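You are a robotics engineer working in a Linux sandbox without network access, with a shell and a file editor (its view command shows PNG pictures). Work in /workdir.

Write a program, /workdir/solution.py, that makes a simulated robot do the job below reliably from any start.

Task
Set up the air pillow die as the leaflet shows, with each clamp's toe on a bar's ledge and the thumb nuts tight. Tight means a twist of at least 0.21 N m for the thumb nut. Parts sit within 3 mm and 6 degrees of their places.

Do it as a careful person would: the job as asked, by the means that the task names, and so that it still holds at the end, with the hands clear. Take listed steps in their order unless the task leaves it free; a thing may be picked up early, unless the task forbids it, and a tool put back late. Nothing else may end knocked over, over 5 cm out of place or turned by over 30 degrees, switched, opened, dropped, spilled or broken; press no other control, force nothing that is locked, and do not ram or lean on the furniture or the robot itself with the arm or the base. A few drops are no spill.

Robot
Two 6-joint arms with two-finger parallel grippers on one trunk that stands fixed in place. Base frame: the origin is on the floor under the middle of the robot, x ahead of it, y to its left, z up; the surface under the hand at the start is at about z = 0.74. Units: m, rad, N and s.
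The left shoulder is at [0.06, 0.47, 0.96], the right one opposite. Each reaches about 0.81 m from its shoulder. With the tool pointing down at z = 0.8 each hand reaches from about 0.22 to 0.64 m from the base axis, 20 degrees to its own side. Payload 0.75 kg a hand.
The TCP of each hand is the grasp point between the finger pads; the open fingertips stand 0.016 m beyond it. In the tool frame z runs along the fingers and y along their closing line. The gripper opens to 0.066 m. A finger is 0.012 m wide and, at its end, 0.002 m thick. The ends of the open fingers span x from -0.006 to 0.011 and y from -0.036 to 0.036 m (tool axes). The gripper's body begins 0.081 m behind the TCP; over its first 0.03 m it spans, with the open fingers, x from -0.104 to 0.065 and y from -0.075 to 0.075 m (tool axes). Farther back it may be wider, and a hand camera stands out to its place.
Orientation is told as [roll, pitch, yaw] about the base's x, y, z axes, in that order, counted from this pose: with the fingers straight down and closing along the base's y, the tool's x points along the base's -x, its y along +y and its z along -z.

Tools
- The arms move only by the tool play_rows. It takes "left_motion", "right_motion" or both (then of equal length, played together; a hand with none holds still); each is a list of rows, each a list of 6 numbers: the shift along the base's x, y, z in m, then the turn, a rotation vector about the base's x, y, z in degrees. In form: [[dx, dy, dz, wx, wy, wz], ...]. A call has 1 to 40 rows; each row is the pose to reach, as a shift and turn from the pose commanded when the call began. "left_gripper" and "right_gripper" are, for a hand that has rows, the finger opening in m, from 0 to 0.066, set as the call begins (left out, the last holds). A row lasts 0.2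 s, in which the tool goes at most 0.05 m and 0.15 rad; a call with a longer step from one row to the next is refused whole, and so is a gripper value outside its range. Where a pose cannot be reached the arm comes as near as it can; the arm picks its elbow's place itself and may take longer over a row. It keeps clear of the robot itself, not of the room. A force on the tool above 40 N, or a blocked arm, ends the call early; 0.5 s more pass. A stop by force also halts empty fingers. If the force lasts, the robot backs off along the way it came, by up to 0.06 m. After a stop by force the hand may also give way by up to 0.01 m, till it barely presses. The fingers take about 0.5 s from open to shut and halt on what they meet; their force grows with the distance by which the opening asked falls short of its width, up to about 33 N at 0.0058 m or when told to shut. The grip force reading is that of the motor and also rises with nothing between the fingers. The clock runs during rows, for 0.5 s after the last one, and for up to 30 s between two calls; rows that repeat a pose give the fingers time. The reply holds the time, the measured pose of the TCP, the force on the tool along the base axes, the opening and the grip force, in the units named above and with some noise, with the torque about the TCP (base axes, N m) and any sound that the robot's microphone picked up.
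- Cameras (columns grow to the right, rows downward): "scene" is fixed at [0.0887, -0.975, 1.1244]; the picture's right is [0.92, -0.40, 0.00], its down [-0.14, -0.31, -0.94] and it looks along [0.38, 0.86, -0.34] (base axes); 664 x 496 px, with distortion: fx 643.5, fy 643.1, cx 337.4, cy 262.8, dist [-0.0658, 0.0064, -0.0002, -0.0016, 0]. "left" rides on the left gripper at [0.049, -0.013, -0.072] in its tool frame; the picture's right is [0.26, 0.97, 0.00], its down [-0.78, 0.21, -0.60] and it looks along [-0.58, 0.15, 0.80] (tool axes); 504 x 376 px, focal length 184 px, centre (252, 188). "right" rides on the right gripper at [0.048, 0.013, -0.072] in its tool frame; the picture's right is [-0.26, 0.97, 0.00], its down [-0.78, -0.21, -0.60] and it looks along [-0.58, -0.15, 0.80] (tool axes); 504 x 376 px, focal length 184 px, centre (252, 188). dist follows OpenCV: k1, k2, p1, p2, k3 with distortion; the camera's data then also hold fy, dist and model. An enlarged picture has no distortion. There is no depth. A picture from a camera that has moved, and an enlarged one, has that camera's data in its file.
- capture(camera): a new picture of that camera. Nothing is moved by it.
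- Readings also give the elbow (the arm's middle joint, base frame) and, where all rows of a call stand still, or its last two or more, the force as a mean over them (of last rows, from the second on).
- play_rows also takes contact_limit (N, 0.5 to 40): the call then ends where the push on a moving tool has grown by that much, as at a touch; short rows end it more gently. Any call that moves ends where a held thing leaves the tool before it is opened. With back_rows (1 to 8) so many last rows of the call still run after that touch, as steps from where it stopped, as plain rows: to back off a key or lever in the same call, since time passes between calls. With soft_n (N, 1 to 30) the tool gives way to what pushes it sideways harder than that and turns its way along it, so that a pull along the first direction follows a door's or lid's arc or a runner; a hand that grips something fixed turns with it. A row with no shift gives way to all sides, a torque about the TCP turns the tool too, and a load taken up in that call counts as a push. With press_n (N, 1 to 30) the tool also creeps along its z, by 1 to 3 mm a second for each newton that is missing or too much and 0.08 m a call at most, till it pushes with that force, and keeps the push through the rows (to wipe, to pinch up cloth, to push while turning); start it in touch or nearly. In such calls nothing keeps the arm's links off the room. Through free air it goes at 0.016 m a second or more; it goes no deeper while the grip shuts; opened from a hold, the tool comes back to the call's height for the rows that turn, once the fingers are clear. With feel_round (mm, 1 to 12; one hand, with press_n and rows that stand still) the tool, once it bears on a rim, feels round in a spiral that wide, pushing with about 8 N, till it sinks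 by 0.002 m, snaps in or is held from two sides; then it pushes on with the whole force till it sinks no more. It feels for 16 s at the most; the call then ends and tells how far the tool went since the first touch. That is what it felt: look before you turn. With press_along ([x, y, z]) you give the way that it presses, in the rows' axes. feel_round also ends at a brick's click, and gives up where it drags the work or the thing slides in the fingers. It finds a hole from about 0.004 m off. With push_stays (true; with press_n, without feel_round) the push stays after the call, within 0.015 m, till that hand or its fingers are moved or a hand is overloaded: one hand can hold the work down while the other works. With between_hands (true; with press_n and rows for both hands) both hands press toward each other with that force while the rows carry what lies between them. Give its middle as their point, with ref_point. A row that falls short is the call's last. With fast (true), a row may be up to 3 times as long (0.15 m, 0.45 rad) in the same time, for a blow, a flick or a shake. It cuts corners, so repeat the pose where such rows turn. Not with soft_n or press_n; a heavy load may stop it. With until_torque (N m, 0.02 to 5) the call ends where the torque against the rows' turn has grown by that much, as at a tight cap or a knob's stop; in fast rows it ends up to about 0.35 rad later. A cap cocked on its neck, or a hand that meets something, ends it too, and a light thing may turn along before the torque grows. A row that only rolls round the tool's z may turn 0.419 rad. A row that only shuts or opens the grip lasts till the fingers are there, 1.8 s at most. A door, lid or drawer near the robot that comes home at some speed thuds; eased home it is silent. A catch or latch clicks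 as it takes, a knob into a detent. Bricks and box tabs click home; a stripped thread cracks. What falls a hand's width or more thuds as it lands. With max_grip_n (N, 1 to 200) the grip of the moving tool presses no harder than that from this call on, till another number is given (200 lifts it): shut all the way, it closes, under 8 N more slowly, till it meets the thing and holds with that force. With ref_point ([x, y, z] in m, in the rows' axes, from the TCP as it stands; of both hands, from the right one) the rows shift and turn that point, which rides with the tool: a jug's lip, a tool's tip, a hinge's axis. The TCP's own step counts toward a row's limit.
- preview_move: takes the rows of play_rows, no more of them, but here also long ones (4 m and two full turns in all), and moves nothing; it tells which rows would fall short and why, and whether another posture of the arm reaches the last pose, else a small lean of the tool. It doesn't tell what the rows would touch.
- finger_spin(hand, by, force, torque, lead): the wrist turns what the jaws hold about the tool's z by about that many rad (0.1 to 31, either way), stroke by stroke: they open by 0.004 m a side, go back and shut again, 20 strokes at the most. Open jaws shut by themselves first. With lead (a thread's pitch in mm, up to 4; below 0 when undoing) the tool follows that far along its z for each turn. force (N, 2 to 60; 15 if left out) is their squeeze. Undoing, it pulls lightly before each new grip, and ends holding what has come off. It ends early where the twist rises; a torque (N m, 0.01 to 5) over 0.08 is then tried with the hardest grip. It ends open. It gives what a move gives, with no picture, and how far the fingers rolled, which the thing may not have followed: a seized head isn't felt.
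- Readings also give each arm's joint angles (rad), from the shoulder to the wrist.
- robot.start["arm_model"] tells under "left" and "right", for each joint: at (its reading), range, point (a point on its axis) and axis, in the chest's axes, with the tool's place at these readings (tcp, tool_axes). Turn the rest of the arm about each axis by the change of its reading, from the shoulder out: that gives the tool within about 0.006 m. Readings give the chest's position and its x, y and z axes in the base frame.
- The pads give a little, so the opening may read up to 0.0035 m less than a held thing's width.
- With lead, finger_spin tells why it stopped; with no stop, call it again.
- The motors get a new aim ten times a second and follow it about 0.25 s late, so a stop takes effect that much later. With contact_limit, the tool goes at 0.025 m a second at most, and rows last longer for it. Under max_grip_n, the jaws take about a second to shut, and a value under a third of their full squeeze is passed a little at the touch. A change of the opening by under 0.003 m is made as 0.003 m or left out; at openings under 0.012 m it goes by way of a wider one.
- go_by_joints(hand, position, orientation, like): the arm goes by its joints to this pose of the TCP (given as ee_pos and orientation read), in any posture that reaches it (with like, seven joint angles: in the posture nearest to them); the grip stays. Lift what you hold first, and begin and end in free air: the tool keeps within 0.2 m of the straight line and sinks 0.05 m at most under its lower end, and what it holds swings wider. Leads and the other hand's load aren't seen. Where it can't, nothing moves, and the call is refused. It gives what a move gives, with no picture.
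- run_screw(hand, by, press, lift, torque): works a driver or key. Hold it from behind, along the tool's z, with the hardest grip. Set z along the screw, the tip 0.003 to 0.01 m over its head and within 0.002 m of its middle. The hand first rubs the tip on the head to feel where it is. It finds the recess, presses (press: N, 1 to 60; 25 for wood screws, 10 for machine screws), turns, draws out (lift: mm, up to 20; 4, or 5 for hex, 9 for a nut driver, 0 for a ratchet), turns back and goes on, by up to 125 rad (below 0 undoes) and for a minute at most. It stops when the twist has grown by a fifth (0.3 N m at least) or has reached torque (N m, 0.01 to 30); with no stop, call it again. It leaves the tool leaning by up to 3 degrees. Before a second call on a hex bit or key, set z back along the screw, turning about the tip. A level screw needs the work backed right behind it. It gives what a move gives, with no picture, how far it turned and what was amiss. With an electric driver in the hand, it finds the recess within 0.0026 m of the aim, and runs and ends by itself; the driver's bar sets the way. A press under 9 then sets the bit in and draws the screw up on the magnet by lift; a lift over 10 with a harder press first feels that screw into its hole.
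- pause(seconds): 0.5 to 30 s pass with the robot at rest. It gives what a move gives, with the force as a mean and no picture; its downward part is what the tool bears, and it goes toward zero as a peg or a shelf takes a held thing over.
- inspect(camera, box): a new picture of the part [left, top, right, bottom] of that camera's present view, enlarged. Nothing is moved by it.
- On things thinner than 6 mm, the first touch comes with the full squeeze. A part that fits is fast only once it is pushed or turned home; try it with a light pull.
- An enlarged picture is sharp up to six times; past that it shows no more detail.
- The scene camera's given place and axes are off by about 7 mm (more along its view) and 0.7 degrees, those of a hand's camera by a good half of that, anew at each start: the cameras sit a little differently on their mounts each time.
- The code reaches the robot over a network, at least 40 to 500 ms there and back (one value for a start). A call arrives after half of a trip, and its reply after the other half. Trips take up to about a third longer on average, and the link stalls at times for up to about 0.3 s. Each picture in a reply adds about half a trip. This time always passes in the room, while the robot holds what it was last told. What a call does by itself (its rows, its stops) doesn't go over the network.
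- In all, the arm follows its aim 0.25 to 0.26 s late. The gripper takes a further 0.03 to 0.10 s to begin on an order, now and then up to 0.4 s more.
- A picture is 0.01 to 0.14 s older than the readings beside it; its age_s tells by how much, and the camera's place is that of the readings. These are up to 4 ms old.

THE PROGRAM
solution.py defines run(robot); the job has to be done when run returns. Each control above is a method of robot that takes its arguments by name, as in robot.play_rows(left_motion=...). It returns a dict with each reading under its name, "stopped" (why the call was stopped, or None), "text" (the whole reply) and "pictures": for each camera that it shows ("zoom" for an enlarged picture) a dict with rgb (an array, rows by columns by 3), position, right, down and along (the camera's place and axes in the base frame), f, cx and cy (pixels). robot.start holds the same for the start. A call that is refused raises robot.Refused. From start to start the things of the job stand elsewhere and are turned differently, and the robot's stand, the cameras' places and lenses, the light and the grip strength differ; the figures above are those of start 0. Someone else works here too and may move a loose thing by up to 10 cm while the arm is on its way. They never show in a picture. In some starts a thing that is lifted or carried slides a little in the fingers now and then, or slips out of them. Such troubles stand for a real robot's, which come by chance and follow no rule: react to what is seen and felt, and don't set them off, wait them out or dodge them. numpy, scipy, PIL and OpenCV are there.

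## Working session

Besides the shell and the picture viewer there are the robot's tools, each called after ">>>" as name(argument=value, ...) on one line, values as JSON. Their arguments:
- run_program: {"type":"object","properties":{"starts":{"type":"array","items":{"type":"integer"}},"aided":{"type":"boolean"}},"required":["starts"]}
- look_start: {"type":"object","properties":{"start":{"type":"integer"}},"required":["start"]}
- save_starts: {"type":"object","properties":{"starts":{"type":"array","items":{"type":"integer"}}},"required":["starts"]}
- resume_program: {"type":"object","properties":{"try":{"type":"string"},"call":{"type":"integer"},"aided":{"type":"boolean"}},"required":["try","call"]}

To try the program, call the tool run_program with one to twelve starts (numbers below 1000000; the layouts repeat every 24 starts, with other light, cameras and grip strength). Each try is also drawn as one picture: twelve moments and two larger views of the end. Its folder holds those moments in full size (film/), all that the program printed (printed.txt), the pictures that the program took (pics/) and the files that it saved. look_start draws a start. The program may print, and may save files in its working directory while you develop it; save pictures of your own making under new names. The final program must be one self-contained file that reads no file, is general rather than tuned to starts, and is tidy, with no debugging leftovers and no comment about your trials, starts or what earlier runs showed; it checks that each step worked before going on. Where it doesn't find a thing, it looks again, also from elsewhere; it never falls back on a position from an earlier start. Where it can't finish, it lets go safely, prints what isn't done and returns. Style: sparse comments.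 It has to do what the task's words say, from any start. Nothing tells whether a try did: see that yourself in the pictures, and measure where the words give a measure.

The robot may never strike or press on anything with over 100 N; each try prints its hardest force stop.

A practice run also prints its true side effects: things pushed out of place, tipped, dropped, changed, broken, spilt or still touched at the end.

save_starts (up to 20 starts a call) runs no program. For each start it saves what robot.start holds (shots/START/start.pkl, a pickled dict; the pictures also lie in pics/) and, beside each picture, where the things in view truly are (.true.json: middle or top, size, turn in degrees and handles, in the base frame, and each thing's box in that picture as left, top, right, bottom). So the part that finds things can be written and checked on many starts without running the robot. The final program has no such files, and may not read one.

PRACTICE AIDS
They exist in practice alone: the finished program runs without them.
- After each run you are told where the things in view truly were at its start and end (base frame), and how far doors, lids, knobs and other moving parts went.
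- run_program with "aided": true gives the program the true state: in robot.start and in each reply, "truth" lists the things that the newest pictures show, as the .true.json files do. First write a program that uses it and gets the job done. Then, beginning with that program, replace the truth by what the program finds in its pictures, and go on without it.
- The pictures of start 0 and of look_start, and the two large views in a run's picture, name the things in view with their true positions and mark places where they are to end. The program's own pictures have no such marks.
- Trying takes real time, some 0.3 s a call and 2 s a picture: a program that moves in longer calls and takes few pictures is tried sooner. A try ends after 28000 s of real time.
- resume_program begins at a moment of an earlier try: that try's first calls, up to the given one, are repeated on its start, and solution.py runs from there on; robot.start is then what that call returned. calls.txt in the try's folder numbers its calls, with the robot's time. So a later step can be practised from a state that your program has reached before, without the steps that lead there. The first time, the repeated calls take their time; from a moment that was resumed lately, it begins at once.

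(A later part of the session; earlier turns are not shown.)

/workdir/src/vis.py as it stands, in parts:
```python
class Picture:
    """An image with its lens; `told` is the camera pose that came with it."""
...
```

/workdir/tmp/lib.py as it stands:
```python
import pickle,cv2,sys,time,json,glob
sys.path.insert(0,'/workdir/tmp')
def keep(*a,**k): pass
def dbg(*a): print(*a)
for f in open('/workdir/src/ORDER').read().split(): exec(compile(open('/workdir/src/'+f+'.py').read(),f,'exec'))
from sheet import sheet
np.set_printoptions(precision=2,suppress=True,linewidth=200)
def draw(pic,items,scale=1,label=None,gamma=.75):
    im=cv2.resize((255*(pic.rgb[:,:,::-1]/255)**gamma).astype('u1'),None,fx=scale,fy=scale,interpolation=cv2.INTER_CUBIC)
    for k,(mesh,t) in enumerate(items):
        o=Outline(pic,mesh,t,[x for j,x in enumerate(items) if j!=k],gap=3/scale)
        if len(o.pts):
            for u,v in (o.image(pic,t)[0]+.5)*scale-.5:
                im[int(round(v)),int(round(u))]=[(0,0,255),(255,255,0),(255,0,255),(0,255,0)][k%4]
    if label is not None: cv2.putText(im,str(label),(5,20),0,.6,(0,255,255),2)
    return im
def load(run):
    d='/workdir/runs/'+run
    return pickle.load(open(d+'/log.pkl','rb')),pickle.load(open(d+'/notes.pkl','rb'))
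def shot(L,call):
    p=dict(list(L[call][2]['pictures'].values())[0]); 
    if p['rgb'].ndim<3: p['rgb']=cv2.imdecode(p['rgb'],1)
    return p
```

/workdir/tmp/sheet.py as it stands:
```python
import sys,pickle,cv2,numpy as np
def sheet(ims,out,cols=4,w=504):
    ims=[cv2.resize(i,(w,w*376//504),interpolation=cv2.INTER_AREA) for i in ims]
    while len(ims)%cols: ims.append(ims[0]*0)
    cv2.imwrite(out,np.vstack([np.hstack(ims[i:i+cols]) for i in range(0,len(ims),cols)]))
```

View /workdir/tmp/a.png

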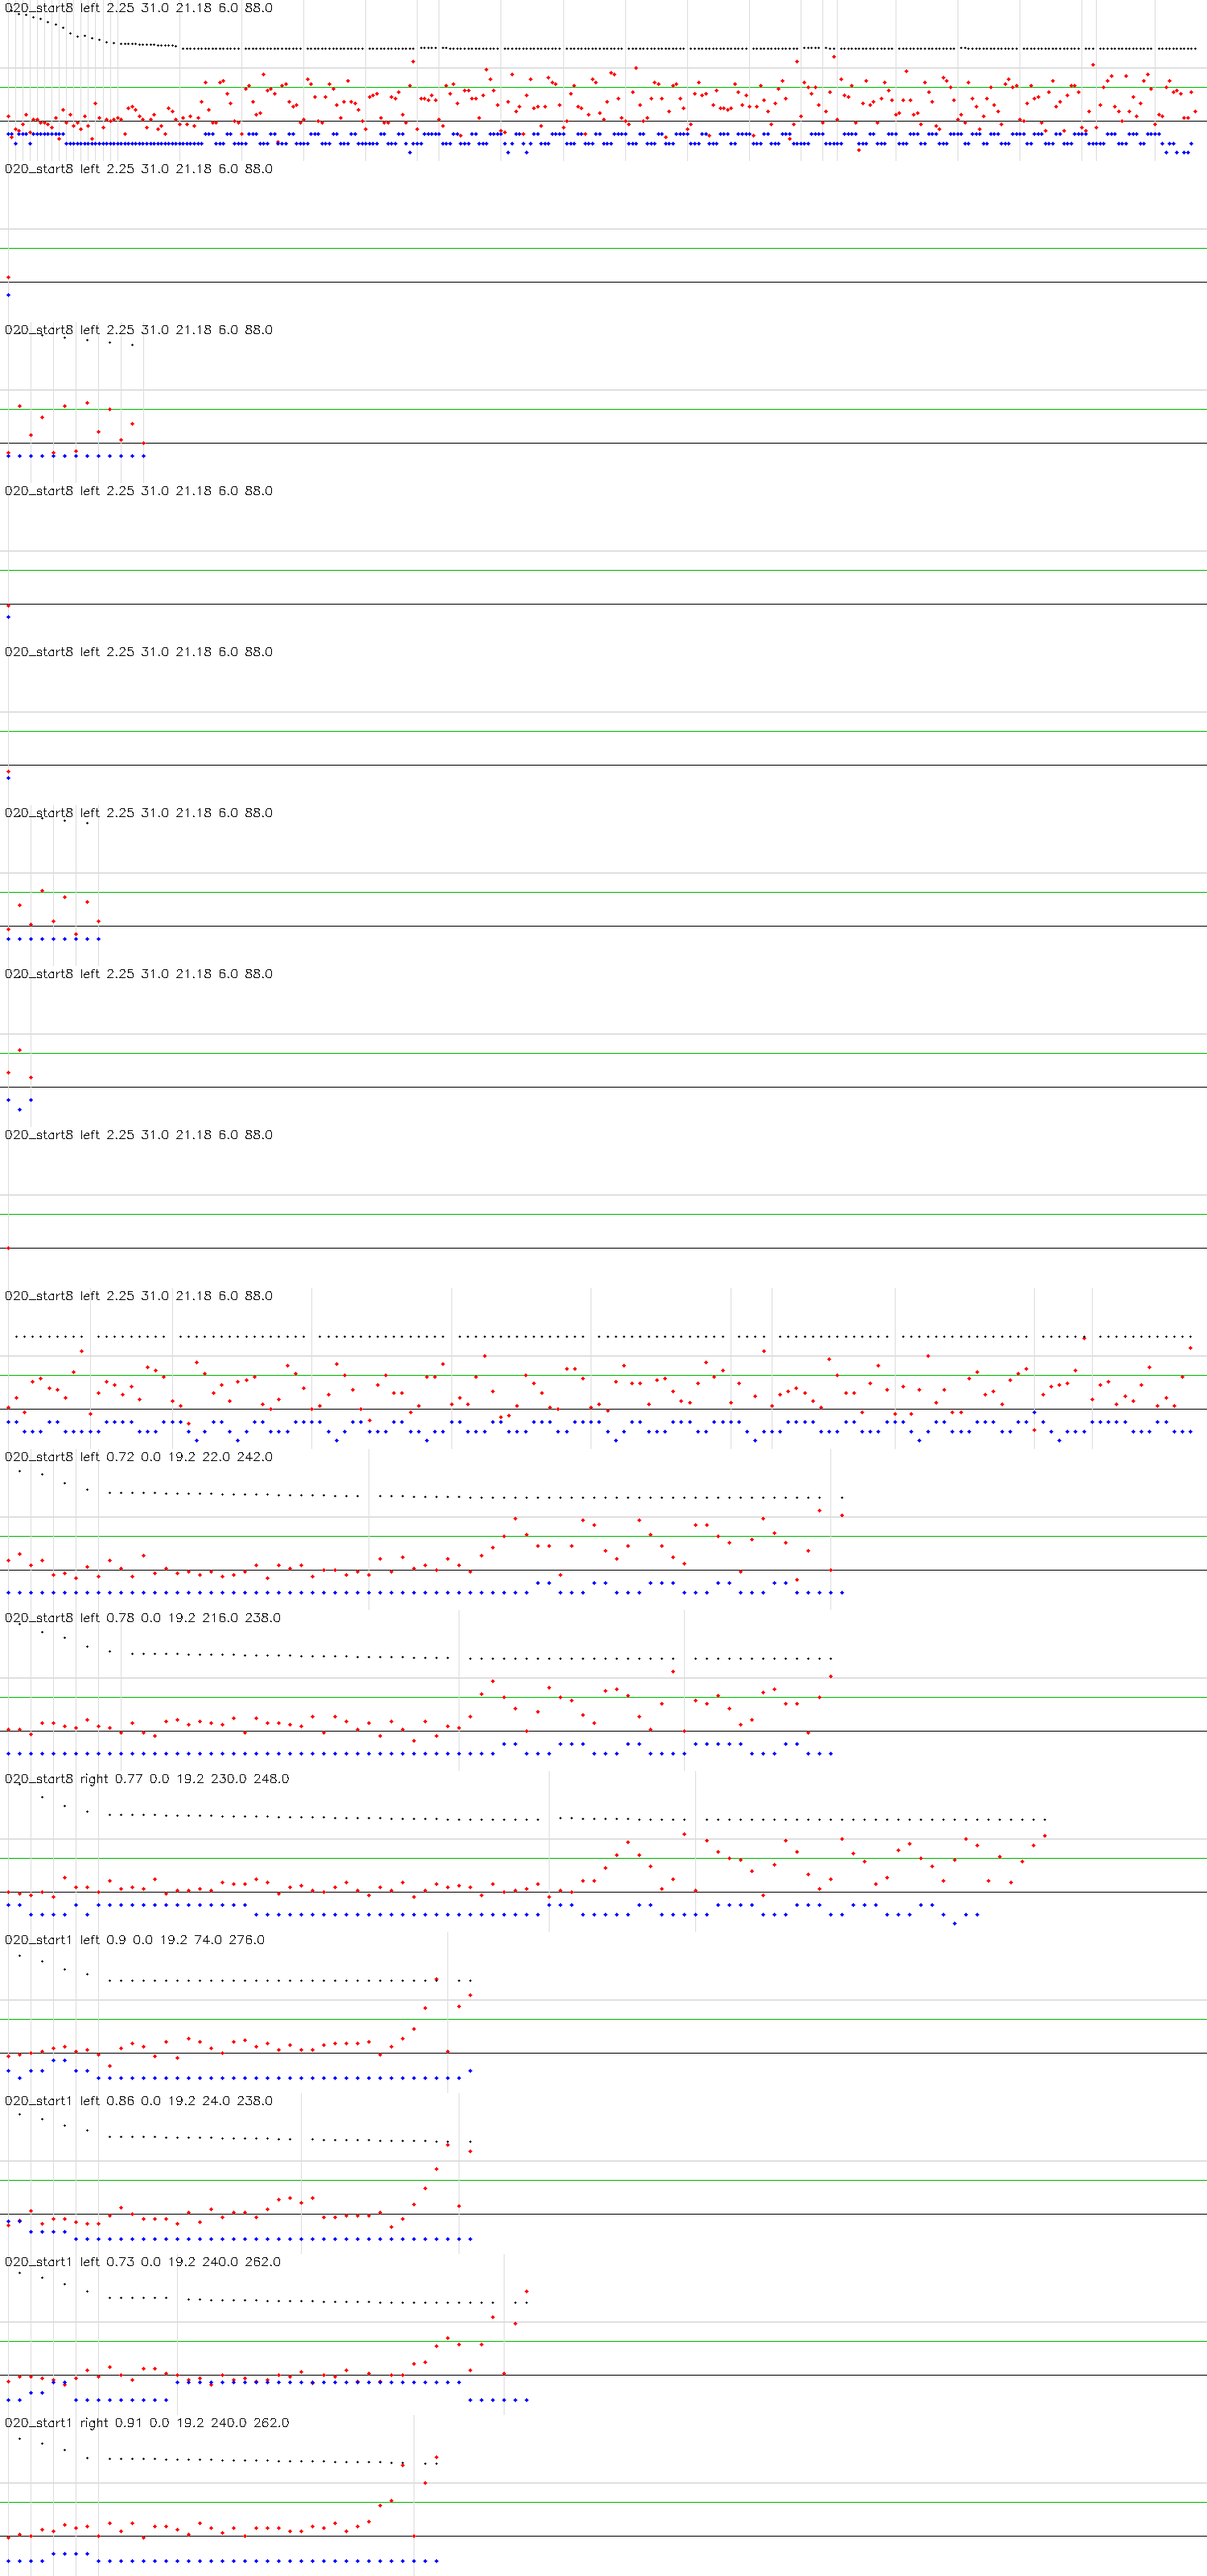

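```bash
cd /workdir; cat runs/020_start8/printed.txt | tail -5; grep -n "MOVE clamp" runs/020_start8/dbg.txt | head -1; sed -n '/MOVE clamp/,/TURN/p' runs/020_start8/dbg.txt | cut -c1-190 | head -75
```

```text
The die is set up and its nuts are tight.
calls 1959 real 2507 cpu 73
237:[421] MOVE clamp ('left', True, np.float64(0.9), 25, -0.009, 0) [-173.87  -55.83  -10.96] [102.   0.   0.] 556.4
[421] MOVE clamp ('left', True, np.float64(0.9), 25, -0.009, 0) [-173.87  -55.83  -10.96] [102.   0.   0.] 556.4
[424]   seen 0.6 183 0.99 [ 0.45  0.41 -0.32 -2.   -1.85  1.03]
[426]    settle 1 [ 0.42  0.17  0.42 -0.32 -2.39  1.6 ]
[427]   seen 0.59 207 1.0 [ 0.01  0.19 -0.45 -0.14  2.68 -1.49]
[430]    settle 2 [-0.43 -0.15  0.42 -0.71  0.27 -4.  ]
[431]   closed 23.4
[433]   inhand 0.73 0.73 178 [-0.22 -0.22  0.62 -3.19  5.22 -2.19] [-0.27 -0.22  0.66 -3.49  5.79 -1.98] 23.4
[433]  PUT True 0.34 [0. 0. 0. 0. 0. 0.]
[436]   inhand 0.71 0.71 179 [ 0.22  0.15 -0.26  1.18 -0.86  1.57] [ 0.25  0.16 -0.28  1.45 -1.08  1.58] 23.4
[439]    settle 2 [-0.36  0.34 -1.06  0.47  2.03  3.06]
[440]   down 0 16.0 [-1.07  0.26  2.43  1.42 -2.8   0.12]
[446]   placed 0.62 0.65 113 [ 0.5  -0.29 -0.83 -3.26 17.61 -0.07] [ 0.76 -0.27 -1.07 -2.76 23.18  0.19]
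[446] MOVE clamp ('right', False, np.float64(1.3), 0, -0.009, 0) [ 112.73 -295.08  -11.46] [  0. 132.   0.] 594.4
[449] gone nut [ -73.8  -242.5    -8.82] 0.06
[450]   seen 0.62 232 0.99 [-0.84 -0.32  0.72  1.34  1.03 -1.1 ]
[452]    settle 1 [ 0.46  0.84  1.64  0.92 -1.21  0.45]
[453]   seen 0.62 242 0.98 [ 0.07  0.22 -0.08 -1.71 -3.81  0.8 ]
[456]    settle 2 [-0.8  -0.06 -0.84 -0.45  2.6  -2.67]
[457]   closed 23.4
[459]   inhand 0.8 0.8 169 [-0.27  0.04  0.3  -1.94  0.39 -2.61] [-0.31  0.03  0.35 -1.39  1.21 -3.21] 23.4
[459]  PUT False 1.35 [-173.74  -38.15  -16.  ]
[462]   inhand 0.73 0.75 173 [-0.18 -0.01  0.27 -0.87  8.37 -2.19] [-0.21  0.03  0.32  0.01  9.74 -0.78] 23.4
[463]    settle 0 [-0.49  1.31 -1.43 -2.1  -3.21  3.47]
[466] MOVE clamp ('left', True, np.float64(0.0), 0, -0.009, 0) [-172.    -48.    -11.05] [  0. 132.   0.] 626.2
[470]   seen 0.66 239 1.0 [ 0.67 -0.05 -0.5  -2.31  3.48  7.43]
[471]    settle 0 [-0.64  0.55 -1.06  7.23  2.05 -0.36]
[472]   seen 0.69 207 1.0 [-0.29 -0.28 -0.05  1.63  5.72 -2.82]
[473]    settle 0 [-0.54 -0.27 -0.68  4.96  1.88 -1.73]
[474]   closed 23.4
[476]   inhand 0.74 0.74 167 [-1.02  0.07  0.13 10.91  6.33 -1.32] [-1.01  0.08  0.16 12.05  6.01 -1.42] 23.4
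[476]  PUT True 0.09 [ 0. -0.  0.  0.  0.  0.]
[479]   inhand 0.72 0.72 170 [ 0.05 -0.05  0.17 -2.7   0.55  1.36] [ 0.06 -0.05  0.21 -3.09 -0.06  1.49] 23.4
[485]    settle 5 [ 0.5   0.68 -0.18 -1.74 -3.59  1.51]
[486]   down 0 16.0 [-0.51  0.22  5.2   1.08  1.54 -0.63]
[492]   placed 0.65 0.7 194 [-1.   -0.71 -0.19  4.7  12.51  0.45] [-1.   -0.65 -0.22 12.29 13.55  0.96]
[492] MOVE clamp ('right', True, np.float64(0.3), 10, -0.009, 0) [  66.47 -370.95  -11.16] [-102.    0.    0.] 662.1
[496]   seen 0.57 242 0.99 [ 0.39  0.59  0.05  6.72  4.57 -2.24]
[497]    settle 0 [ 0.52  0.2   2.33  5.08 -3.99 -2.48]
[498]   seen 0.63 258 0.98 [-0.13 -0.38  0.15 -2.53  2.09  1.9 ]
[500]    settle 1 [-0.07 -0.72  0.63  0.19  1.87 -5.61]
[501]   closed 23.4
[503]   inhand 0.74 0.74 192 [0.01 0.03 0.08 2.86 2.39 0.56] [0.   0.02 0.07 2.57 3.14 1.52] 23.4
[503]  PUT True 0.19 [0. 0. 0. 0. 0. 0.]
[506]   inhand 0.69 0.68 191 [ 0.15 -0.05  0.28 -2.95 -4.42  2.39] [ 0.13 -0.03  0.25 -1.82 -4.06  1.89] 23.4
[511]    settle 4 [ 0.25 -0.39 -1.44 -3.64  4.26 -1.39]
[512]   down 0 16.0 [-0.71 -0.52  0.77 -3.94  1.86 -1.96]
[518]   placed 0.56 0.52 244 [ 0.22 -0.23  0.03 -3.8  12.37  0.86] [ 0.38 -0.25  0.64  3.11 -8.06 -2.28]
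[518] MOVE clamp ('right', True, np.float64(0.2), 0, -0.009, 0) [  74.76 -492.6   -10.89] [  -0. -132.    0.] 696.7
[521]   seen 0.56 231 0.99 [-0.6   0.39  0.05 -2.37  2.71  3.36]
[523]    settle 1 [ 0.75 -0.58  0.89  1.43 -0.81 -0.64]
[524]   seen 0.69 243 0.99 [-0.05  0.18  0.54  2.69  1.43 -7.85]
[527]    settle 2 [ 0.11 -0.19 -0.43 -0.89 -0.53 -2.95]
[528]   closed 23.4
[530]   inhand 0.83 0.82 169 [  0.01   0.01   0.02 -13.28   6.73  -1.92] [ -0.    -0.     0.02 -15.29   7.05  -1.79] 23.4
[530]  PUT True 0.23 [0. 0. 0. 0. 0. 0.]
[533]   inhand 0.8 0.79 170 [ 0.04 -0.    0.03 -3.16 -2.26  1.1 ] [ 0.06 -0.01  0.01 -4.17 -3.45  1.66] 23.4
[538]    settle 4 [-0.15 -0.3  -0.06  1.12  2.07 -0.06]
[539]   down 0 16.0 [-0.62 -0.33  4.59 -2.87  6.08  0.69]
[545]   placed 0.66 0.68 180 [  0.1   -0.8    0.02 -12.92  12.16  -1.17] [  0.1   -0.9   -0.03 -24.04  24.45  -3.21]
[545] MOVE nut ('right', False, np.float64(2.6), 0, 0.0, 36) [-130.11 -339.12   -8.94] [102.   0.  10.] 731.7
[548]   seen 0.82 168 0.87 [ 0.15  0.53  0.13  0.47 -3.95 -0.  ]
[549]    settle 0 [-0.54 -0.27  0.1   0.15  3.92  3.84]
[550]   seen 0.82 201 0.84 [ 0.    0.15 -0.17 -0.35  2.58 -0.01]
[552]    settle 1 [-0.35 -0.37 -0.22  0.83 -2.03 -1.41]
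[553]   closed 26.5
[555]   inhand 0.81 0.8 150 [-0.35 -0.03  0.23 -2.02 10.11 -4.73] [-0.41 -0.02  0.3  -1.69 11.73 -4.95] 26.5
[555]  PUT False 2.55 [-172. -144.  -16.]
[558] identify nut [ -74.26 -242.09   -8.44] 0.0 1.5
[559]   inhand 0.81 0.81 148 [-0.04  0.02  0.05  1.39  0.84 -4.69] [-0.02  0.02  0.03  1.6   0.1  -4.32] 26.5
[560]    settle 0 [-0.79 -0.55 -1.6  -2.44  3.83  3.79]
[563] MOVE nut ('left', True, np.float64(1.4), 25, 0.0, -126) [-172. -144.   -9.] [102.   0.  10.] 757.9
[567]   seen 0.7 177 0.8 [ 1.4  -0.53 -0.1   3.03 -0.72 -0.02]
[568]    settle 0 [-1.35 -0.59 -0.42  1.17  3.72  0.84]
[569]   seen 0.75 196 0.79 [-0.   -0.03  0.15  1.41 -1.85  0.02]
[573]    settle 3 [ 1.02 -0.9   1.33  1.38  0.62 -1.52]
```

```bash
cd /workdir; sed -n '/MOVE long/,$p' runs/020_start22/dbg.txt | cut -c1-200 | head -60; cat src/e10.py; for r in 021 022 023; do echo == $r; head -40 runs/${r}_start22/dbg.txt | cut -c1-170; done
```

```text
[287] MOVE long ('left', False, np.float64(2.9), 0, 0.0, 0) [-125.7   328.38    0.04] [60.  0. -6.] 375.6
[291]   seen 0.8 322 0.92 [ 0.19 -1.43  0.29 -0.73 -7.94  1.96]
[292]    settle 0 [ 0.26  0.15  0.79 -3.49 -5.51  0.52]
[293]   seen 0.78 331 0.87 [-0.04 -0.03  0.09  0.82 -1.26 -1.55]
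[295]    settle 1 [0.7  0.34 0.35 0.02 0.29 1.02]
[296]   closed 11.5
[298]   inhand 0.82 0.82 245 [ 0.02 -0.05  0.1  -2.97 -1.34 -0.28] [ 0.   -0.04  0.22 -1.65 -1.51 -0.06] 11.5
[298]  PUT False 2.85 [-175.  176.  -16.]
[301]   inhand 0.72 0.72 241 [-0.01  0.02  0.01  0.9   0.44  0.32] [-0.01  0.02  0.03  0.95  0.47  0.31] 11.5
[303]    settle 1 [ 0.08 -0.12 -0.31  2.01  1.72  2.55]
[306] MOVE long ('right', True, np.float64(1.6), 36, -0.01, 0) [-172.  176.    0.] [60.  0. -6.] 402.1
[310]   seen 0.9 363 0.92 [-0.31 -0.86  0.15 -0.31 -3.56  3.64]
[312]    settle 1 [ 0.38 -0.99  0.03 -2.6   1.56 -4.21]
[313]   seen 0.73 264 0.81 [ 0.34  1.76 -0.33  5.74 -1.56  1.53]
[314]    settle 0 [-0.46 -0.63  0.39 -0.1   2.66  0.41]
[315]   closed 11.5
[317]   inhand 0.71 0.71 201 [ 0.05 -0.24  0.09  4.17 -4.98 -1.4 ] [-0.05 -0.32  0.55  9.4  -6.63  0.19] 11.5
[317]  PUT True 0.65 [0. 0. 0. 0. 0. 0.]
[320]   inhand 0.73 0.73 203 [-0.08 -0.06  0.12  0.94  0.42  1.13] [-0.07 -0.09  0.13  0.79 -0.22  0.98] 11.5
[320]   gap 0.15 1.2
[326]    settle 5 [-2.81 -0.99 -8.21 -6.82 11.62 -2.93]
[327]   down 0 32.0 [-1.78  0.44 18.32 -0.28  7.07  3.46]
[331]    settle 3 [ 0.34 -0.33  0.6  -1.08  1.28  3.19]
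[332]   down 0 6.0 [-0.06  0.32  0.3   4.54 -1.15 -0.76]
[337]   placed 0.94 0.95 306 [ 0.29  0.56  0.29  0.1  -2.26  3.12] [ 0.27  0.98  0.46 -2.44 -2.08  2.93]
[337] MOVE long ('left', True, np.float64(2.6), 25, 0.0, 22) [164.88 407.21  -0.44] [-60.   0.  -6.] 441.4
[341]   seen 0.7 447 0.93 [ 0.68  0.5   0.44  3.44 -4.   -3.46]
[344]    settle 2 [-0.66 -1.68 -0.3  -2.58  1.22 -3.51]
[345]   seen 0.74 331 0.91 [ 0.27  0.16  0.01  1.31  1.93 -1.48]
[347]    settle 1 [-0.28 -0.27 -0.68 -0.08 -1.08 -0.44]
[348]   closed 11.7
[349] UPSET stopped in row 8 (left hand): the force on the tool passed its limit at 40 N (the readings are from after the stop); the commanded pose is now the measured one
[350] UPSET stopped in row 8 (left hand): the force on the tool passed its limit at 40 N (the readings are from after the stop); the commanded pose is now the measured one
[351] UPSET stopped in row 6 (left hand): the force on the tool passed its limit at 40 N (the readings are from after the stop); the commanded pose is now the measured one
[352] UPSET stopped in row 8 (left hand): the force on the tool passed its limit at 40 N (the readings are from after the stop); the commanded pose is now the measured one
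[356]   inhand 0.6 0.6 226 [-0.12 -1.15  0.37  2.81  4.18  0.2 ] [-0.09 -1.22  0.84  5.85  6.94 -0.38] 11.5
[356]  PUT True 0.2 [0. 0. 0. 0. 0. 0.]
[357] UPSET stopped in row 11 (left hand): the force on the tool passed its limit at 40 N (the readings are from after the stop); the commanded pose is now the measured one
[361]   inhand 0.54 0.64 232 [ 0.13  0.17 -0.87 47.67 19.31 14.16] [ 0.01  0.36 -3.94 23.9   4.23 16.62] 11.5
[361]  PUT True 0.26 [0. 0. 0. 0. 0. 0.]
[364] identify None None None 1.15
[365] identify None None None 1.15
[366]   inhand 0.66 0.67 230 [  0.41   0.23   0.32   6.71 -10.48  -2.54] [ 0.47  0.1   1.33 12.63 -5.48 -3.8 ] 11.5
[366]   gap 0.8 0.59
[372]    settle 5 [ -2.59   1.73 -10.67  12.51   8.61   1.67]
[373]   down 0 32.0 [-0.73 -0.14 16.46  0.28  2.5  -0.32]
[376]    settle 2 [-0.4   0.05 -1.03  0.1  -0.14  2.39]
[377]   down 0 6.0 [  3.63  -3.97   6.43 -16.87 -14.6    2.84]
[378]   down 0 6.0 [  3.26  -3.51   6.32 -21.02 -12.77   4.68]
[379] UPSET stopped in row 4 (left hand): the force on the tool passed its limit at 40 N (the readings are from after the stop); the commanded pose is now the measured one
[380] UPSET stopped in row 4 (left hand): the force on the tool passed its limit at 40 N (the readings are from after the stop); the commanded pose is now the measured one
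[381] UPSET stopped in row 6 (left hand): the force on the tool passed its limit at 40 N (the readings are from after the stop); the commanded pose is now the measured one
[382] UPSET stopped in row 7 (left hand): the force on the tool passed its limit at 40 N (the readings are from after the stop); the commanded pose is now the measured one
[383] UPSET stopped in row 7 (left hand): the force on the tool passed its limit at 40 N (the readings are from after the stop); the commanded pose is now the measured one
[384] UPSET stopped in row 8 (left hand): the force on the tool passed its limit at 40 N (the readings are from after the stop); the commanded pose is now the measured one
[388]   inhand 0.68 0.7 231 [ -0.54   2.86  -0.38 103.87  20.11 -16.15] [ -0.5    3.56  -0.85 114.47  15.3  -18.37] 11.7
[388]  PUT True 1.17 [-0.15  0.    0.63  0.   52.36  0.  ]
[391] identify None None None 1.15
[392] identify None None None 1.15
[393]   inhand 0.68 0.67 229 [ 0.17  0.67 -0.08 14.77 -6.92 -1.29] [ 0.15  0.75 -0.53 14.14 -8.77 -1.23] 11.7


def state(arm):
    r = arm.reply; h = arm.hand
    w, e, wr, tool = arm.chain.links(arm.q); f = np.array(r[h + '_force']); T = np.array(r[h + '_wrist_torque'])
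    ts = [l[:3, 1] @ (np.cross(tool[:3, 3] - l[:3, 3], f) + T) for l in (w, e)]
    return np.r_[arm.q * 1000, ts, arm.pose[:3, 3] * 1000, r['time_s']]


def run(robot):
    w = restore(robot); arm = w.arms[0]; arm.note(robot.start); arm.held = None; arm.load = 0
    arm.jaws(.05); w.rise(arm, .06); q0 = arm.q.copy(); q0[2] = .62
    arm.sync(q0)
    a0 = arm.aim.copy(); sh = np.array([0, .001, 0, 0, 0, 0])
    def trial(tag, fn, n=12):
        S = []; arm.sync(q0)
        for k in range(n):
            fn((-1) ** k); S.append(state(arm))
        S = np.array(S); e = S[:, 2] - a0[2] * 1000 + S[:, 7] / .227
        dbg(tag, 'elbow aim sd %.1f' % e.std(), np.round(e - e.mean()), 'wrist', np.round(S[:, 4] - S[:, 4].mean()), 'dt', np.diff(S[:, -1]).mean())
    def joints(aim):
        t = arm.chain.fk(aim)
        arm.note(robot.go_by_joints(hand=arm.hand, position=t[:3, 3].tolist(), like=np.insert(aim * arm.chain.sign, 2, 0).tolist(),
            orientation=Rotation.from_matrix((t @ DOWN)[:3, :3]).as_euler("xyz").tolist())); arm.aim = aim
    for a in (.1, 1, 4, 12):
        trial('1row %s' % a, lambda s: arm.send([a0 + s * a * sh]))
    trial('12 + still', lambda s: arm.send([a0 + s * 12 * sh] * 3))
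    trial('12 ramp', lambda s: arm.send([a0 + s * x * sh for x in np.linspace(-12, 12, 9)[1:]]))
    trial('12 + zero call', lambda s: (arm.send([a0 + s * 12 * sh]), arm.send([arm.aim])))
    trial('12 joints', lambda s: joints(a0 + s * 12 * sh))
    trial('12 fast', lambda s: arm.send([a0 + s * 12 * sh], fast=True))
    trial('12 contact', lambda s: arm.send([a0 + s * 12 * sh], contact_limit=39))
    trial('roll', lambda s: arm.send([a0 + s * np.array([0, 0, 0, 0, 0, .1])]))
    trial('waist', lambda s: arm.send([a0 + s * np.array([.012, 0, 0, 0, 0, 0])]))
== 021
[0] start t 457.8 q [1166.05  655.59 1138.96] lag [20.17 20.96 -2.21] tau [0.93 0.95] F [-3.6 -0.3 -0.7] z 11.6 model 12.6
[1] up t 458.6 q [1166.55  651.59 1143.89] lag [32.67 19.95  2.71] tau [3.   3.15] F [-10.9   0.1  -1.8] z 12.1 model 12.6
[2] Traceback (most recent call last):
  File "solution.py", line 1895, in run
    _run(Logged(robot))
    ~~~~^^^^^^^^^^^^^^^
  File "solution.py", line 1839, in run
    go([0, -12, -3, 0, 0, 0], 'up')
    ~~^^^^^^^^^^^^^^^^^^^^^^^^^^^^^
  File "solution.py", line 1837, in go
    arm.note(robot.capture(camera='left')); state('   ', arm)
    ~~~~~~~~^^^^^^^^^^^^^^^^^^^^^^^^^^^^^^
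  File "solution.py", line 586, in note
    self.q = self.chain.ik(read_pose(reply, self.hand))
                           ~~~~~~~~~^^^^^^^^^^^^^^^^^^
  File "solution.py", line 133, in read_pose
    a, b, c = reply[hand + "_orientation"]
              ~~~~~^^^^^^^^^^^^^^^^^^^^^^^
KeyError: 'left_orientation'

== 022
[0] start t 457.8 q [1166.05  655.59 1138.96] lag [20.17 20.96 -2.21] tau [0.93 0.95] F [-3.6 -0.3 -0.7] z 11.6 model 12.6
[1] up t 458.6 q [1166.55  651.59 1143.89] lag [32.67 19.95  2.71] tau [3.   3.15] F [-10.9   0.1  -1.8] z 12.1 model 12.6
[2]     t 459.6 q [1168.24  646.45 1147.98] lag [34.36 14.81  6.81] tau [2.58 2.79] F [-10.    0.9  -1.4] z 12.6 model 12.6
[3] up t 460.4 q [1167.42  651.58 1136.71] lag [45.54 22.94 -4.47] tau [-0.24 -3.89] F [25.1 -0.5 -6.9] z 11.8 model 12.7
[4]     t 461.4 q [1166.5   653.13 1135.66] lag [44.62 24.49 -5.51] tau [-0.01 -3.55] F [23.8 -0.3 -6.8] z 11.9 model 12.7
[5] up t 462.2 q [1164.56  650.11 1140.76] lag [54.68 24.47 -0.42] tau [5.48 2.25] F [  3.7  -1.  -10. ] z 14.1 model 12.7
[6]     t 463.2 q [1163.35  650.5  1141.39] lag [53.47 24.87  0.21] tau [4.49 1.46] F [ 5.7 -0.4 -8.9] z 14.7 model 12.7
[7] up t 464.0 q [1156.54  641.83 1143.74] lag [58.66 19.19  2.57] tau [5.48 2.21] F [ 4.7 -0.3 -9.9] z 21.5 model 12.7
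[8]     t 465.0 q [1158.87  634.75 1148.07] lag [60.99 12.11  6.89] tau [4.29 1.37] F [ 6.2  0.9 -8.4] z 22.2 model 12.7
[9] STOP
[9] up t 466.1 q [1162.68  652.73 1128.32] lag [30.14 13.99  0.23] tau [ 0.42 -1.  ] F [ 8.6 -0.2 -2.9] z 14.5 model 12.7
[10]     t 467.1 q [1162.65  654.16 1127.13] lag [30.11 15.42 -0.95] tau [ 0.26 -0.99] F [ 7.9  0.  -2.5] z 14.1 model 12.7
[11] up t 468.1 q [1161.65  650.02 1130.95] lag [41.12 14.28  2.86] tau [ 1.45 -0.9 ] F [11.3 -1.9 -5.4] z 16.0 model 12.7
[12]     t 469.1 q [1160.4   658.12 1122.58] lag [39.87 22.38 -5.5 ] tau [ 1.18 -1.74] F [15.9 -1.  -6.3] z 14.2 model 12.7
[13] up t 469.9 q [1159.86  645.66 1130.18] lag [51.33 12.92  2.09] tau [ 1.5  -2.02] F [19.1 -0.7 -7.6] z 18.3 model 12.7
[14]     t 470.9 q [1158.55  649.35 1126.88] lag [50.02 16.61 -1.21] tau [ 1.47 -2.12] F [19.7  0.  -7.7] z 18.1 model 12.7
[15] up t 471.9 q [1156.2   630.23 1142.8 ] lag [59.66  0.49 14.71] tau [ 2.87 -0.1 ] F [11.4 -0.1 -7.4] z 25.3 model 12.7
[16]     t 472.9 q [1155.98  630.33 1140.64] lag [59.45  0.59 12.55] tau [ 1.94 -1.51] F [17.7 -0.6 -7.6] z 25.6 model 12.7
[17] up t 473.9 q [1156.51  635.18 1133.82] lag [71.98  8.44  5.73] tau [ 2.11 -2.91] F [ 27.6  -1.  -10.7] z 23.7 model 12.7
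[18]     t 474.9 q [1154.29  638.63 1131.64] lag [69.75 11.89  3.56] tau [ 2.13 -3.01] F [ 28.2  -1.4 -10.9] z 24.2 model 12.7
[19] pause t 477.5 q [1155.02  634.07 1135.08] lag [70.49  7.33  7.  ] tau [ 2.28 -2.44] F [ 25.1  -0.7 -10.2] z 25.1 model 12.7
[20] pause t 480.0 q [1151.09  638.98 1131.94] lag [66.56 12.24  3.85] tau [ 2.55 -1.92] F [22.3 -0.3 -9.9] z 26.1 model 12.7
[21] pause t 482.6 q [1148.02  641.5  1130.6 ] lag [63.48 14.76  2.52] tau [ 2.45 -1.53] F [19.2 -1.7 -8.9] z 27.1 model 12.7
[22] pause t 485.1 q [1146.49  641.24 1130.88] lag [61.96 14.49  2.8 ] tau [ 2.74 -1.35] F [19.1 -0.3 -9.3] z 28.1 model 12.7
[23] dither t 486.0 q [1145.94  620.07 1136.09] lag [61.41  5.33  8.01] tau [ 1.82 -1.96] F [20.5 -0.4 -7.9] z 35.5 model 12.7
[24]     t 487.0 q [1143.68  631.76 1127.35] lag [59.15 17.02 -0.74] tau [ 1.72 -2.62] F [24.6 -0.7 -8.8] z 33.2 model 12.7
[25] dither t 487.8 q [1144.27  639.73 1128.69] lag [59.73 12.99  0.6 ] tau [3.38 0.18] F [10.4 -0.3 -8.3] z 30.3 model 12.7
[26]     t 488.8 q [1142.14  642.65 1127.97] lag [57.6  15.91 -0.12] tau [3.54 0.35] F [ 9.8 -1.2 -8.4] z 30.7 model 12.7
[27] dither t 489.6 q [1142.99  634.16 1135.12] lag [58.46 19.42  7.04] tau [3.42 0.38] F [10.3 -0.8 -7.8] z 32.5 model 12.7
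[28]     t 490.6 q [1142.39  634.09 1134.61] lag [57.86 19.35  6.53] tau [4.03 0.68] F [10.4 -0.8 -8.8] z 32.9 model 12.7
[29] dither t 491.4 q [1142.01  637.09 1129.66] lag [57.47 10.35  1.58] tau [ 1.11 -2.81] F [23.5 -1.2 -7.6] z 32.3 model 12.7
[30]     t 492.4 q [1140.67  641.74 1127.86] lag [56.13 15.   -0.22] tau [ 0.96 -2.84] F [23.  -1.3 -7.3] z 31.7 model 12.7
[31] dither t 493.2 q [1140.54  637.   1127.18] lag [56.   22.26 -0.9 ] tau [ 1.39 -2.63] F [23.1 -0.5 -8. ] z 33.5 model 12.7
[32]     t 494.2 q [1135.89  651.26 1121.76] lag [51.36 36.52 -6.33] tau [5.89 3.47] F [-2.6  1.1 -8.8] z 31.9 model 12.7
[33] dither t 495.0 q [1138.39  661.86 1114.89] lag [ 53.85  35.12 -13.19] tau [ 1.53 -3.17] F [26.5 -1.  -9.4] z 27.0 model 12.7
[34]     t 496.0 q [1137.52  663.28 1114.4 ] lag [ 52.98  36.54 -13.69] tau [ 1.98 -2.83] F [26.  -1.1 -9.9] z 27.1 model 12.7
== 023
[17] 1row sd [0.06 0.57 1.32 0.09 0.97 0.49 0.27 0.17 0.04 0.   0.08] dt 0.75
[17]    elbow tau [0.89 0.65 0.55 0.56 0.45 0.41 0.73 0.44 0.59 0.57 0.38 0.19 0.31 0.66]
[17]    wrist [-1.11 -1.11 -1.11 -0.4  -0.18 -0.18 -0.18 -0.18  0.04  0.04  0.04  0.04  2.14  2.14]
[31] 12rows sd [0.   0.2  0.43 0.04 0.23 0.12 0.37 0.24 0.03 0.   0.05] dt 2.95
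[31]    elbow tau [ 0.59  0.08  0.14 -0.21 -0.18  0.19  0.09 -0.06  0.2  -0.15 -0.07  0.18  0.32  0.52]
[31]    wrist [-0.75 -0.03 -0.03 -0.03 -0.03  0.19  0.19  0.19  0.19  0.19 -0.03 -0.03 -0.03 -0.03]
[45] joints sd [0.   0.   0.   0.   0.   0.   0.28 0.2  0.   0.   0.  ] dt 0.75
[45]    elbow tau [ 0.    0.18  0.16  0.06 -0.02  0.04 -0.25 -0.05 -0.34  0.09 -0.39 -0.39  0.16  0.12]
[45]    wrist [0. 0. 0. 0. 0. 0. 0. 0. 0. 0. 0. 0. 0. 0.]
[59] 1row contact sd [0.06 0.01 0.02 0.01 0.02 0.06 0.34 0.2  0.   0.03 0.  ] dt 0.75
[59]    elbow tau [-0.06  0.2  -0.01  0.15 -0.24  0.04 -0.12 -0.25  0.08 -0.03  0.17  0.22  0.16 -0.5 ]
[59]    wrist [ 0.04  0.04 -0.01 -0.01 -0.01 -0.01 -0.01 -0.01 -0.01 -0.01 -0.01 -0.01 -0.01 -0.01]
[73] detour sd [0.22 6.84 8.61 2.38 4.54 3.23 1.39 2.46 0.87 0.4  3.26] dt 1.77
[73]    elbow tau [ 3.   -3.11  1.51 -1.46 -1.56 -1.49 -2.32  3.23 -3.33 -2.73  3.17  1.82  3.05  0.33]
[73]    wrist [-3.76 -2.16  0.    9.37 -0.25 -1.84 -0.44  4.07 -2.72 -7.04  5.76  5.92 -0.98 -5.93]
[87] detour- sd [0.32 4.77 7.31 1.71 6.22 2.6  1.18 2.33 0.47 0.2  3.06] dt 1.75
[87]    elbow tau [ 2.99 -3.02  2.61  2.06  1.59  1.76 -3.09 -1.86 -1.56  2.07  1.17  1.73 -3.43 -2.31]
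[87]    wrist [ -2.07  -5.15   9.45   7.8    3.86   5.07 -10.69   6.16  -1.85  -4.31   2.21   4.5   -9.56  -5.43]
[101] plain sd [ 0.43  4.95 10.27  1.77  7.63  1.59  1.37  2.09  0.84  0.29  3.26] dt 1.23
[101]    elbow tau [ 2.45  3.25 -1.26  2.74  1.57  0.36  3.01 -1.38  2.38  3.4   0.45 -3.3  -1.97  1.02]
[101]    wrist [ -4.3   11.99  -3.28  -4.96   4.52  12.78   7.7    3.04 -10.4    7.05  -3.07  -6.67 -12.22  -2.18]
[101] [169.9  409.77  76.11]
```

```bash
cd /workdir; cat > tmp/t1.py <<'E'
exec(open('/workdir/tmp/lib.py').read())
L,N=load('020_start8')
ims=[]
for n in N:
    if n['tag']=='fit' and n['kind']=='nut' and 575<n['call']<800:
        c=n['call']; pic=Picture(shot(L,c))
        ims.append(draw(pic,[],1,c,.6))
sheet(ims[:16],'tmp/a.png',cols=4,w=420)
E
python tmp/t1.py; grep -n "placed" runs/020_start1/dbg.txt | cut -c1-170 | sed -n 8,14p
```

```text
165:[276]   placed 0.64 0.7 327 [  1.25   0.97   0.97   7.95 -20.15   0.21] [  0.92  -1.32   3.43  17.92 -22.67   0.69]
181:[309]   placed 0.64 0.69 326 [  1.3   -0.51   0.67  11.54 -18.98   2.49] [  0.97   1.35   3.45  16.89 -22.94   2.81]
196:[338]   placed 0.7 0.72 380 [-0.47 -0.55  0.1  -3.81 -0.55  0.05] [-0.47  1.   -0.01 -2.62 -1.33 -0.19]
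212:[364]   placed 0.68 0.68 308 [ 0.32  0.59 -0.12 -1.03 -5.44  0.01] [ 0.33  0.6  -0.16 -0.96 -5.48  0.2 ]
231:[393]   placed 0.48 0.52 350 [  1.57  -0.8    0.86   1.61 -21.89  -0.91] [  1.64  -0.63   2.74  14.38 -14.27  -1.66]
243:[416]   placed 0.54 0.5 177 [ -0.09  -0.4   -0.46 -11.3   21.58  -1.51] [   0.54   -0.64    3.09   11.8  -124.14  -13.51]
265:[462]   placed 0.73 0.73 243 [  0.01   0.23   0.18  -8.12  11.94 -11.52] [  0.01   0.22   0.18  -9.44  12.49 -11.43]
```

View /workdir/tmp/a.png

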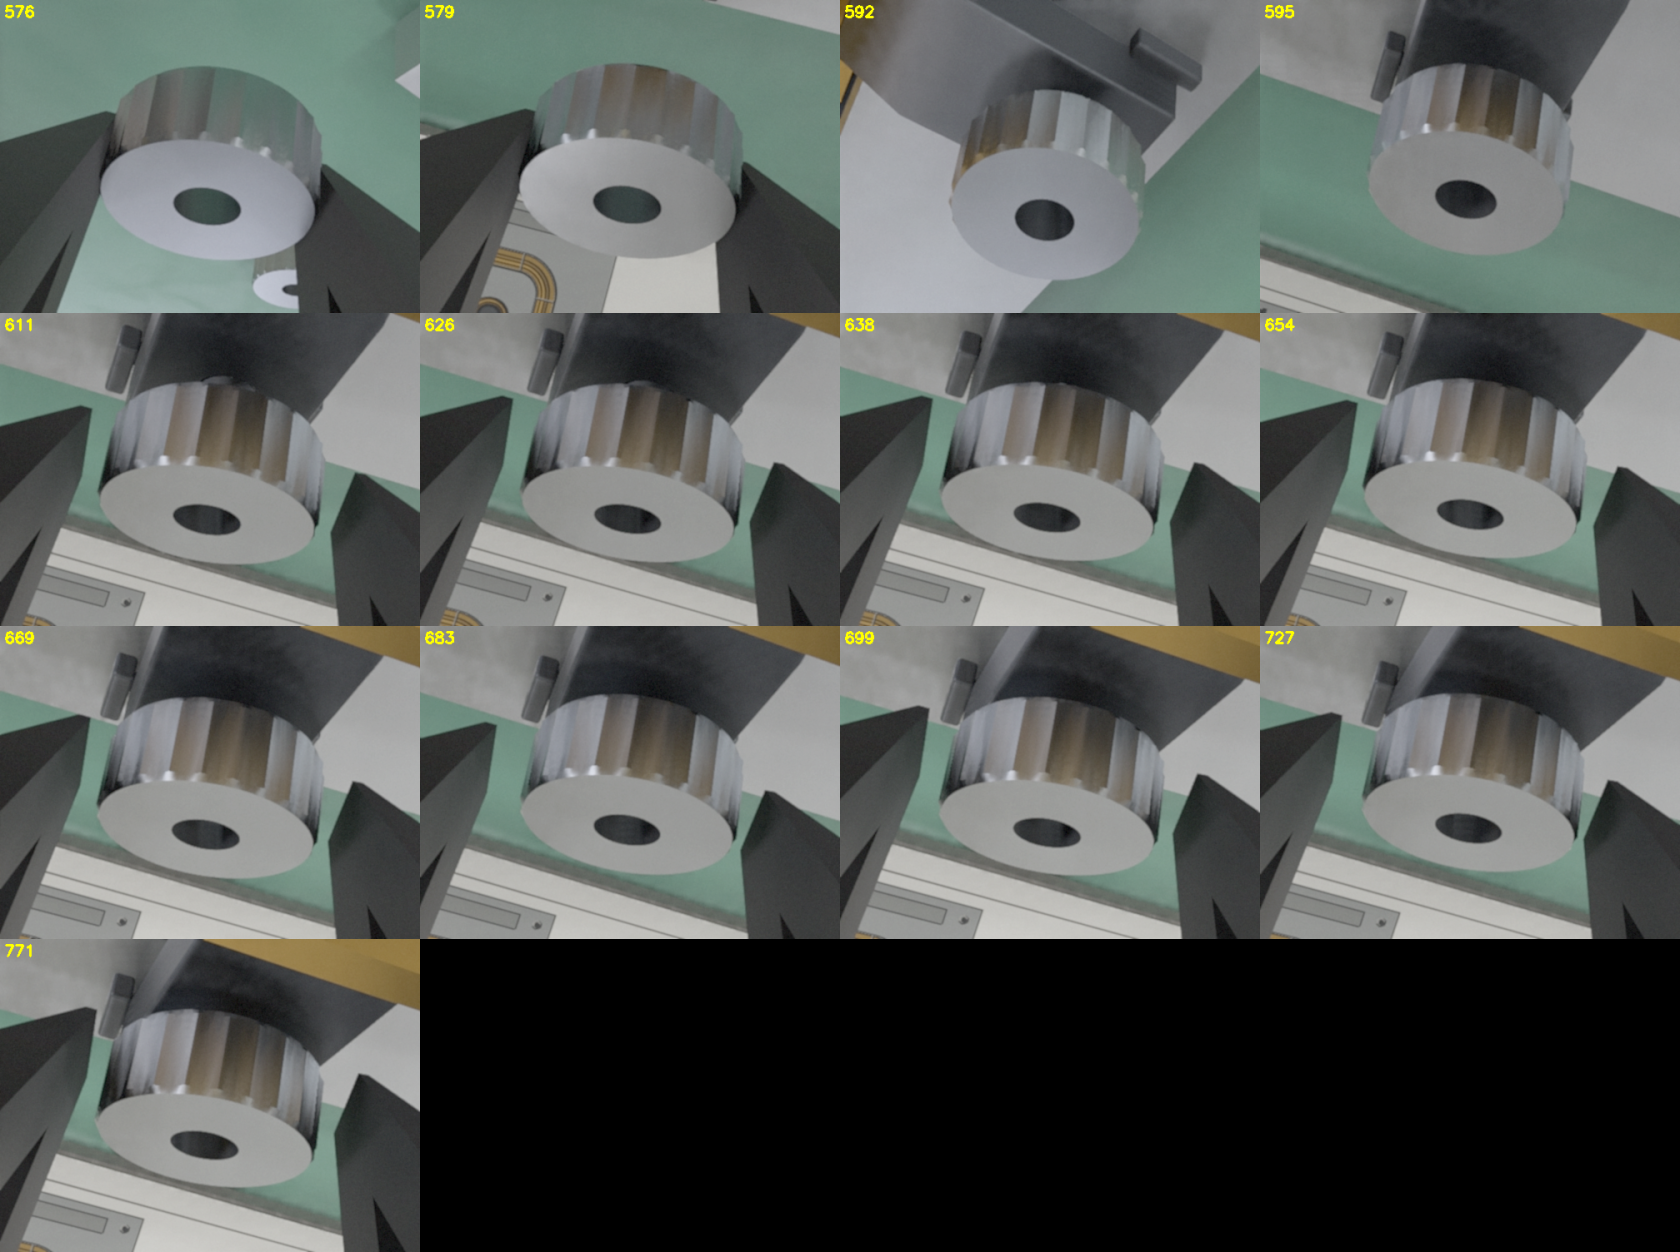

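```bash
cd /workdir; sed -n '349,392p' runs/020_start8/dbg.txt | cut -c1-150
```

```text
[654]   height 0.74 195 2.6 [-0.45 -0.02  2.11 -0.59  2.3   0.01]
[655]   grip 26.5 -0.01 12.29 [-0.33 -0.29  0.76  2.11  0.45 -0.16]
[656]    step 1.54 1.81 0.04 26.5 [ 0.07  0.04  0.65  3.6  -4.52 -2.15]
[662]    settle 3 [ 0.36  0.1  -0.03  2.38 -1.5  -2.2 ]
[663]   grip 26.5 -0.03 13.82 [ 0.36 -0.1   0.07  0.68 -1.72 -3.24]
[664]    step 1.54 1.5 -0.01 26.5 [ 0.26 -0.55  0.44 -1.56 -3.63 -5.18]
[668]    settle 1 [-0.03  0.21 -0.03  2.1   0.47 -0.19]
[669]   height 0.73 197 1.5 [-0.27 -0.25  1.88 -1.1   4.89  0.03]
[670]   grip 26.5 -0.05 15.36 [-0.24 -0.2  -0.21  0.39  0.25 -1.22]
[671]    step 1.54 1.58 0.03 26.5 [-0.23  0.15 -0.03  3.65 -4.5  -6.15]
[674]    settle 0 [-0.14 -0.4  -0.    2.42 -1.48 -7.22]
[675]   grip 26.5 -0.03 16.89 [-0.14 -0.31 -0.    2.65 -3.45 -5.25]
[676]    step 1.54 1.27 -0.11 26.5 [-0.03 -0.25 -0.12  5.6  -4.18 -6.12]
[682]    settle 3 [-0.24 -1.    1.9  -3.9  -0.35  1.23]
[683]   height 0.7 197 1.27 [-0.34 -0.27  1.35 -1.83  5.18  0.06]
[684]   grip 26.5 0.11 18.43 [ 0.16 -0.1   1.62 -3.03 -0.21 -0.28]
[685]    step 1.54 1.05 0.02 26.5 [-0.14 -0.36  1.61  0.09 -7.72 -0.66]
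[691]    settle 3 [-0.33  1.22 -4.08  6.14  3.06 -4.69]
[692]   grip 26.5 -0.04 19.97 [-0.23 -0.07 -4.18  3.68  1.71 -2.19]
[693]    step 1.54 0.74 0.01 26.5 [-0.04  0.06 -3.79  2.86 -0.33  2.21]
[698]    settle 2 [-0.63  0.11 -0.97  3.82  0.72 -3.2 ]
[699]   height 0.74 196 0.74 [-0.48 -0.22  0.91 -1.28  5.53  0.05]
[700]   grip 26.5 0.0 21.5 [-0.44 -0.2  -1.14  0.65 -1.69 -3.31]
[701]    step 1.54 0.61 0.01 26.5 [-0.04  0.35 -1.16  1.66 -4.85 -2.22]
[704]    settle 0 [-0.54 -0.5  -0.54 -3.66 -2.27  0.1 ]
[705]   grip 26.5 0.02 23.04 [-0.34 -0.1  -0.54 -1.96 -2.05  2.15]
[706]    step 0.1 0.59 0.01 26.5 [-0.37 -0.27 -0.82  0.48 -0.25  4.95]
[707]    step 0.1 0.57 -0.08 26.5 [-0.83 -0.01 -0.4   1.73  4.14  2.9 ]
[708]    step 0.1 0.55 0.08 26.5 [-0.64 -0.03 -0.78  0.99  1.68 -0.13]
[709]    step 0.1 0.53 0.09 26.5 [-0.35  0.   -0.67  3.89  1.4   0.12]
[710]    step 0.1 0.51 0.07 26.5 [-0.19 -0.02 -0.76  3.52  1.83  3.44]
[711]    step 0.1 0.49 0.03 26.5 [-0.55 -0.   -0.77  2.5   0.64  1.89]
[712]    step 0.1 0.47 0.01 26.5 [-0.42 -0.03 -0.8   3.93  0.56  1.53]
[713]    step 0.1 0.45 -0.04 26.5 [-0.51  0.09 -0.76  3.58 -0.64 -1.26]
[714]    step 0.1 0.43 0.01 26.5 [-0.23  0.14 -0.65  3.87  0.53 -3.48]
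[715]    step 0.1 0.41 0.04 26.5 [-0.29  0.21 -0.56  3.2  -1.34 -1.79]
[716]    step 0.1 0.39 -0.05 26.5 [-0.08  0.3  -0.49  3.03 -2.2  -4.1 ]
[717]    step 0.1 0.37 -0.03 26.5 [ 0.    0.2  -0.52  7.32 -1.14 -3.94]
[718]    step 0.1 0.35 -0.08 26.5 [-0.16  0.31 -0.66 -1.24 -3.49 -0.5 ]
[719]    step 0.1 0.33 0.08 26.5 [-0.22  0.44 -0.59 -1.88 -3.99 -1.45]
[720]    step 0.1 0.31 0.06 26.5 [-0.    0.37 -0.61  0.92 -2.59 -1.85]
[721]    step 0.04 0.3 0.01 26.5 [ 0.06  0.45 -0.55 -0.45 -4.34 -0.75]
[726]    settle 2 [-0.14 -0.79  0.07  0.42  0.25 -3.22]
[727]   height 0.72 194 0.3 [-0.39 -0.2  -0.03 -1.6   5.53  0.05]
```

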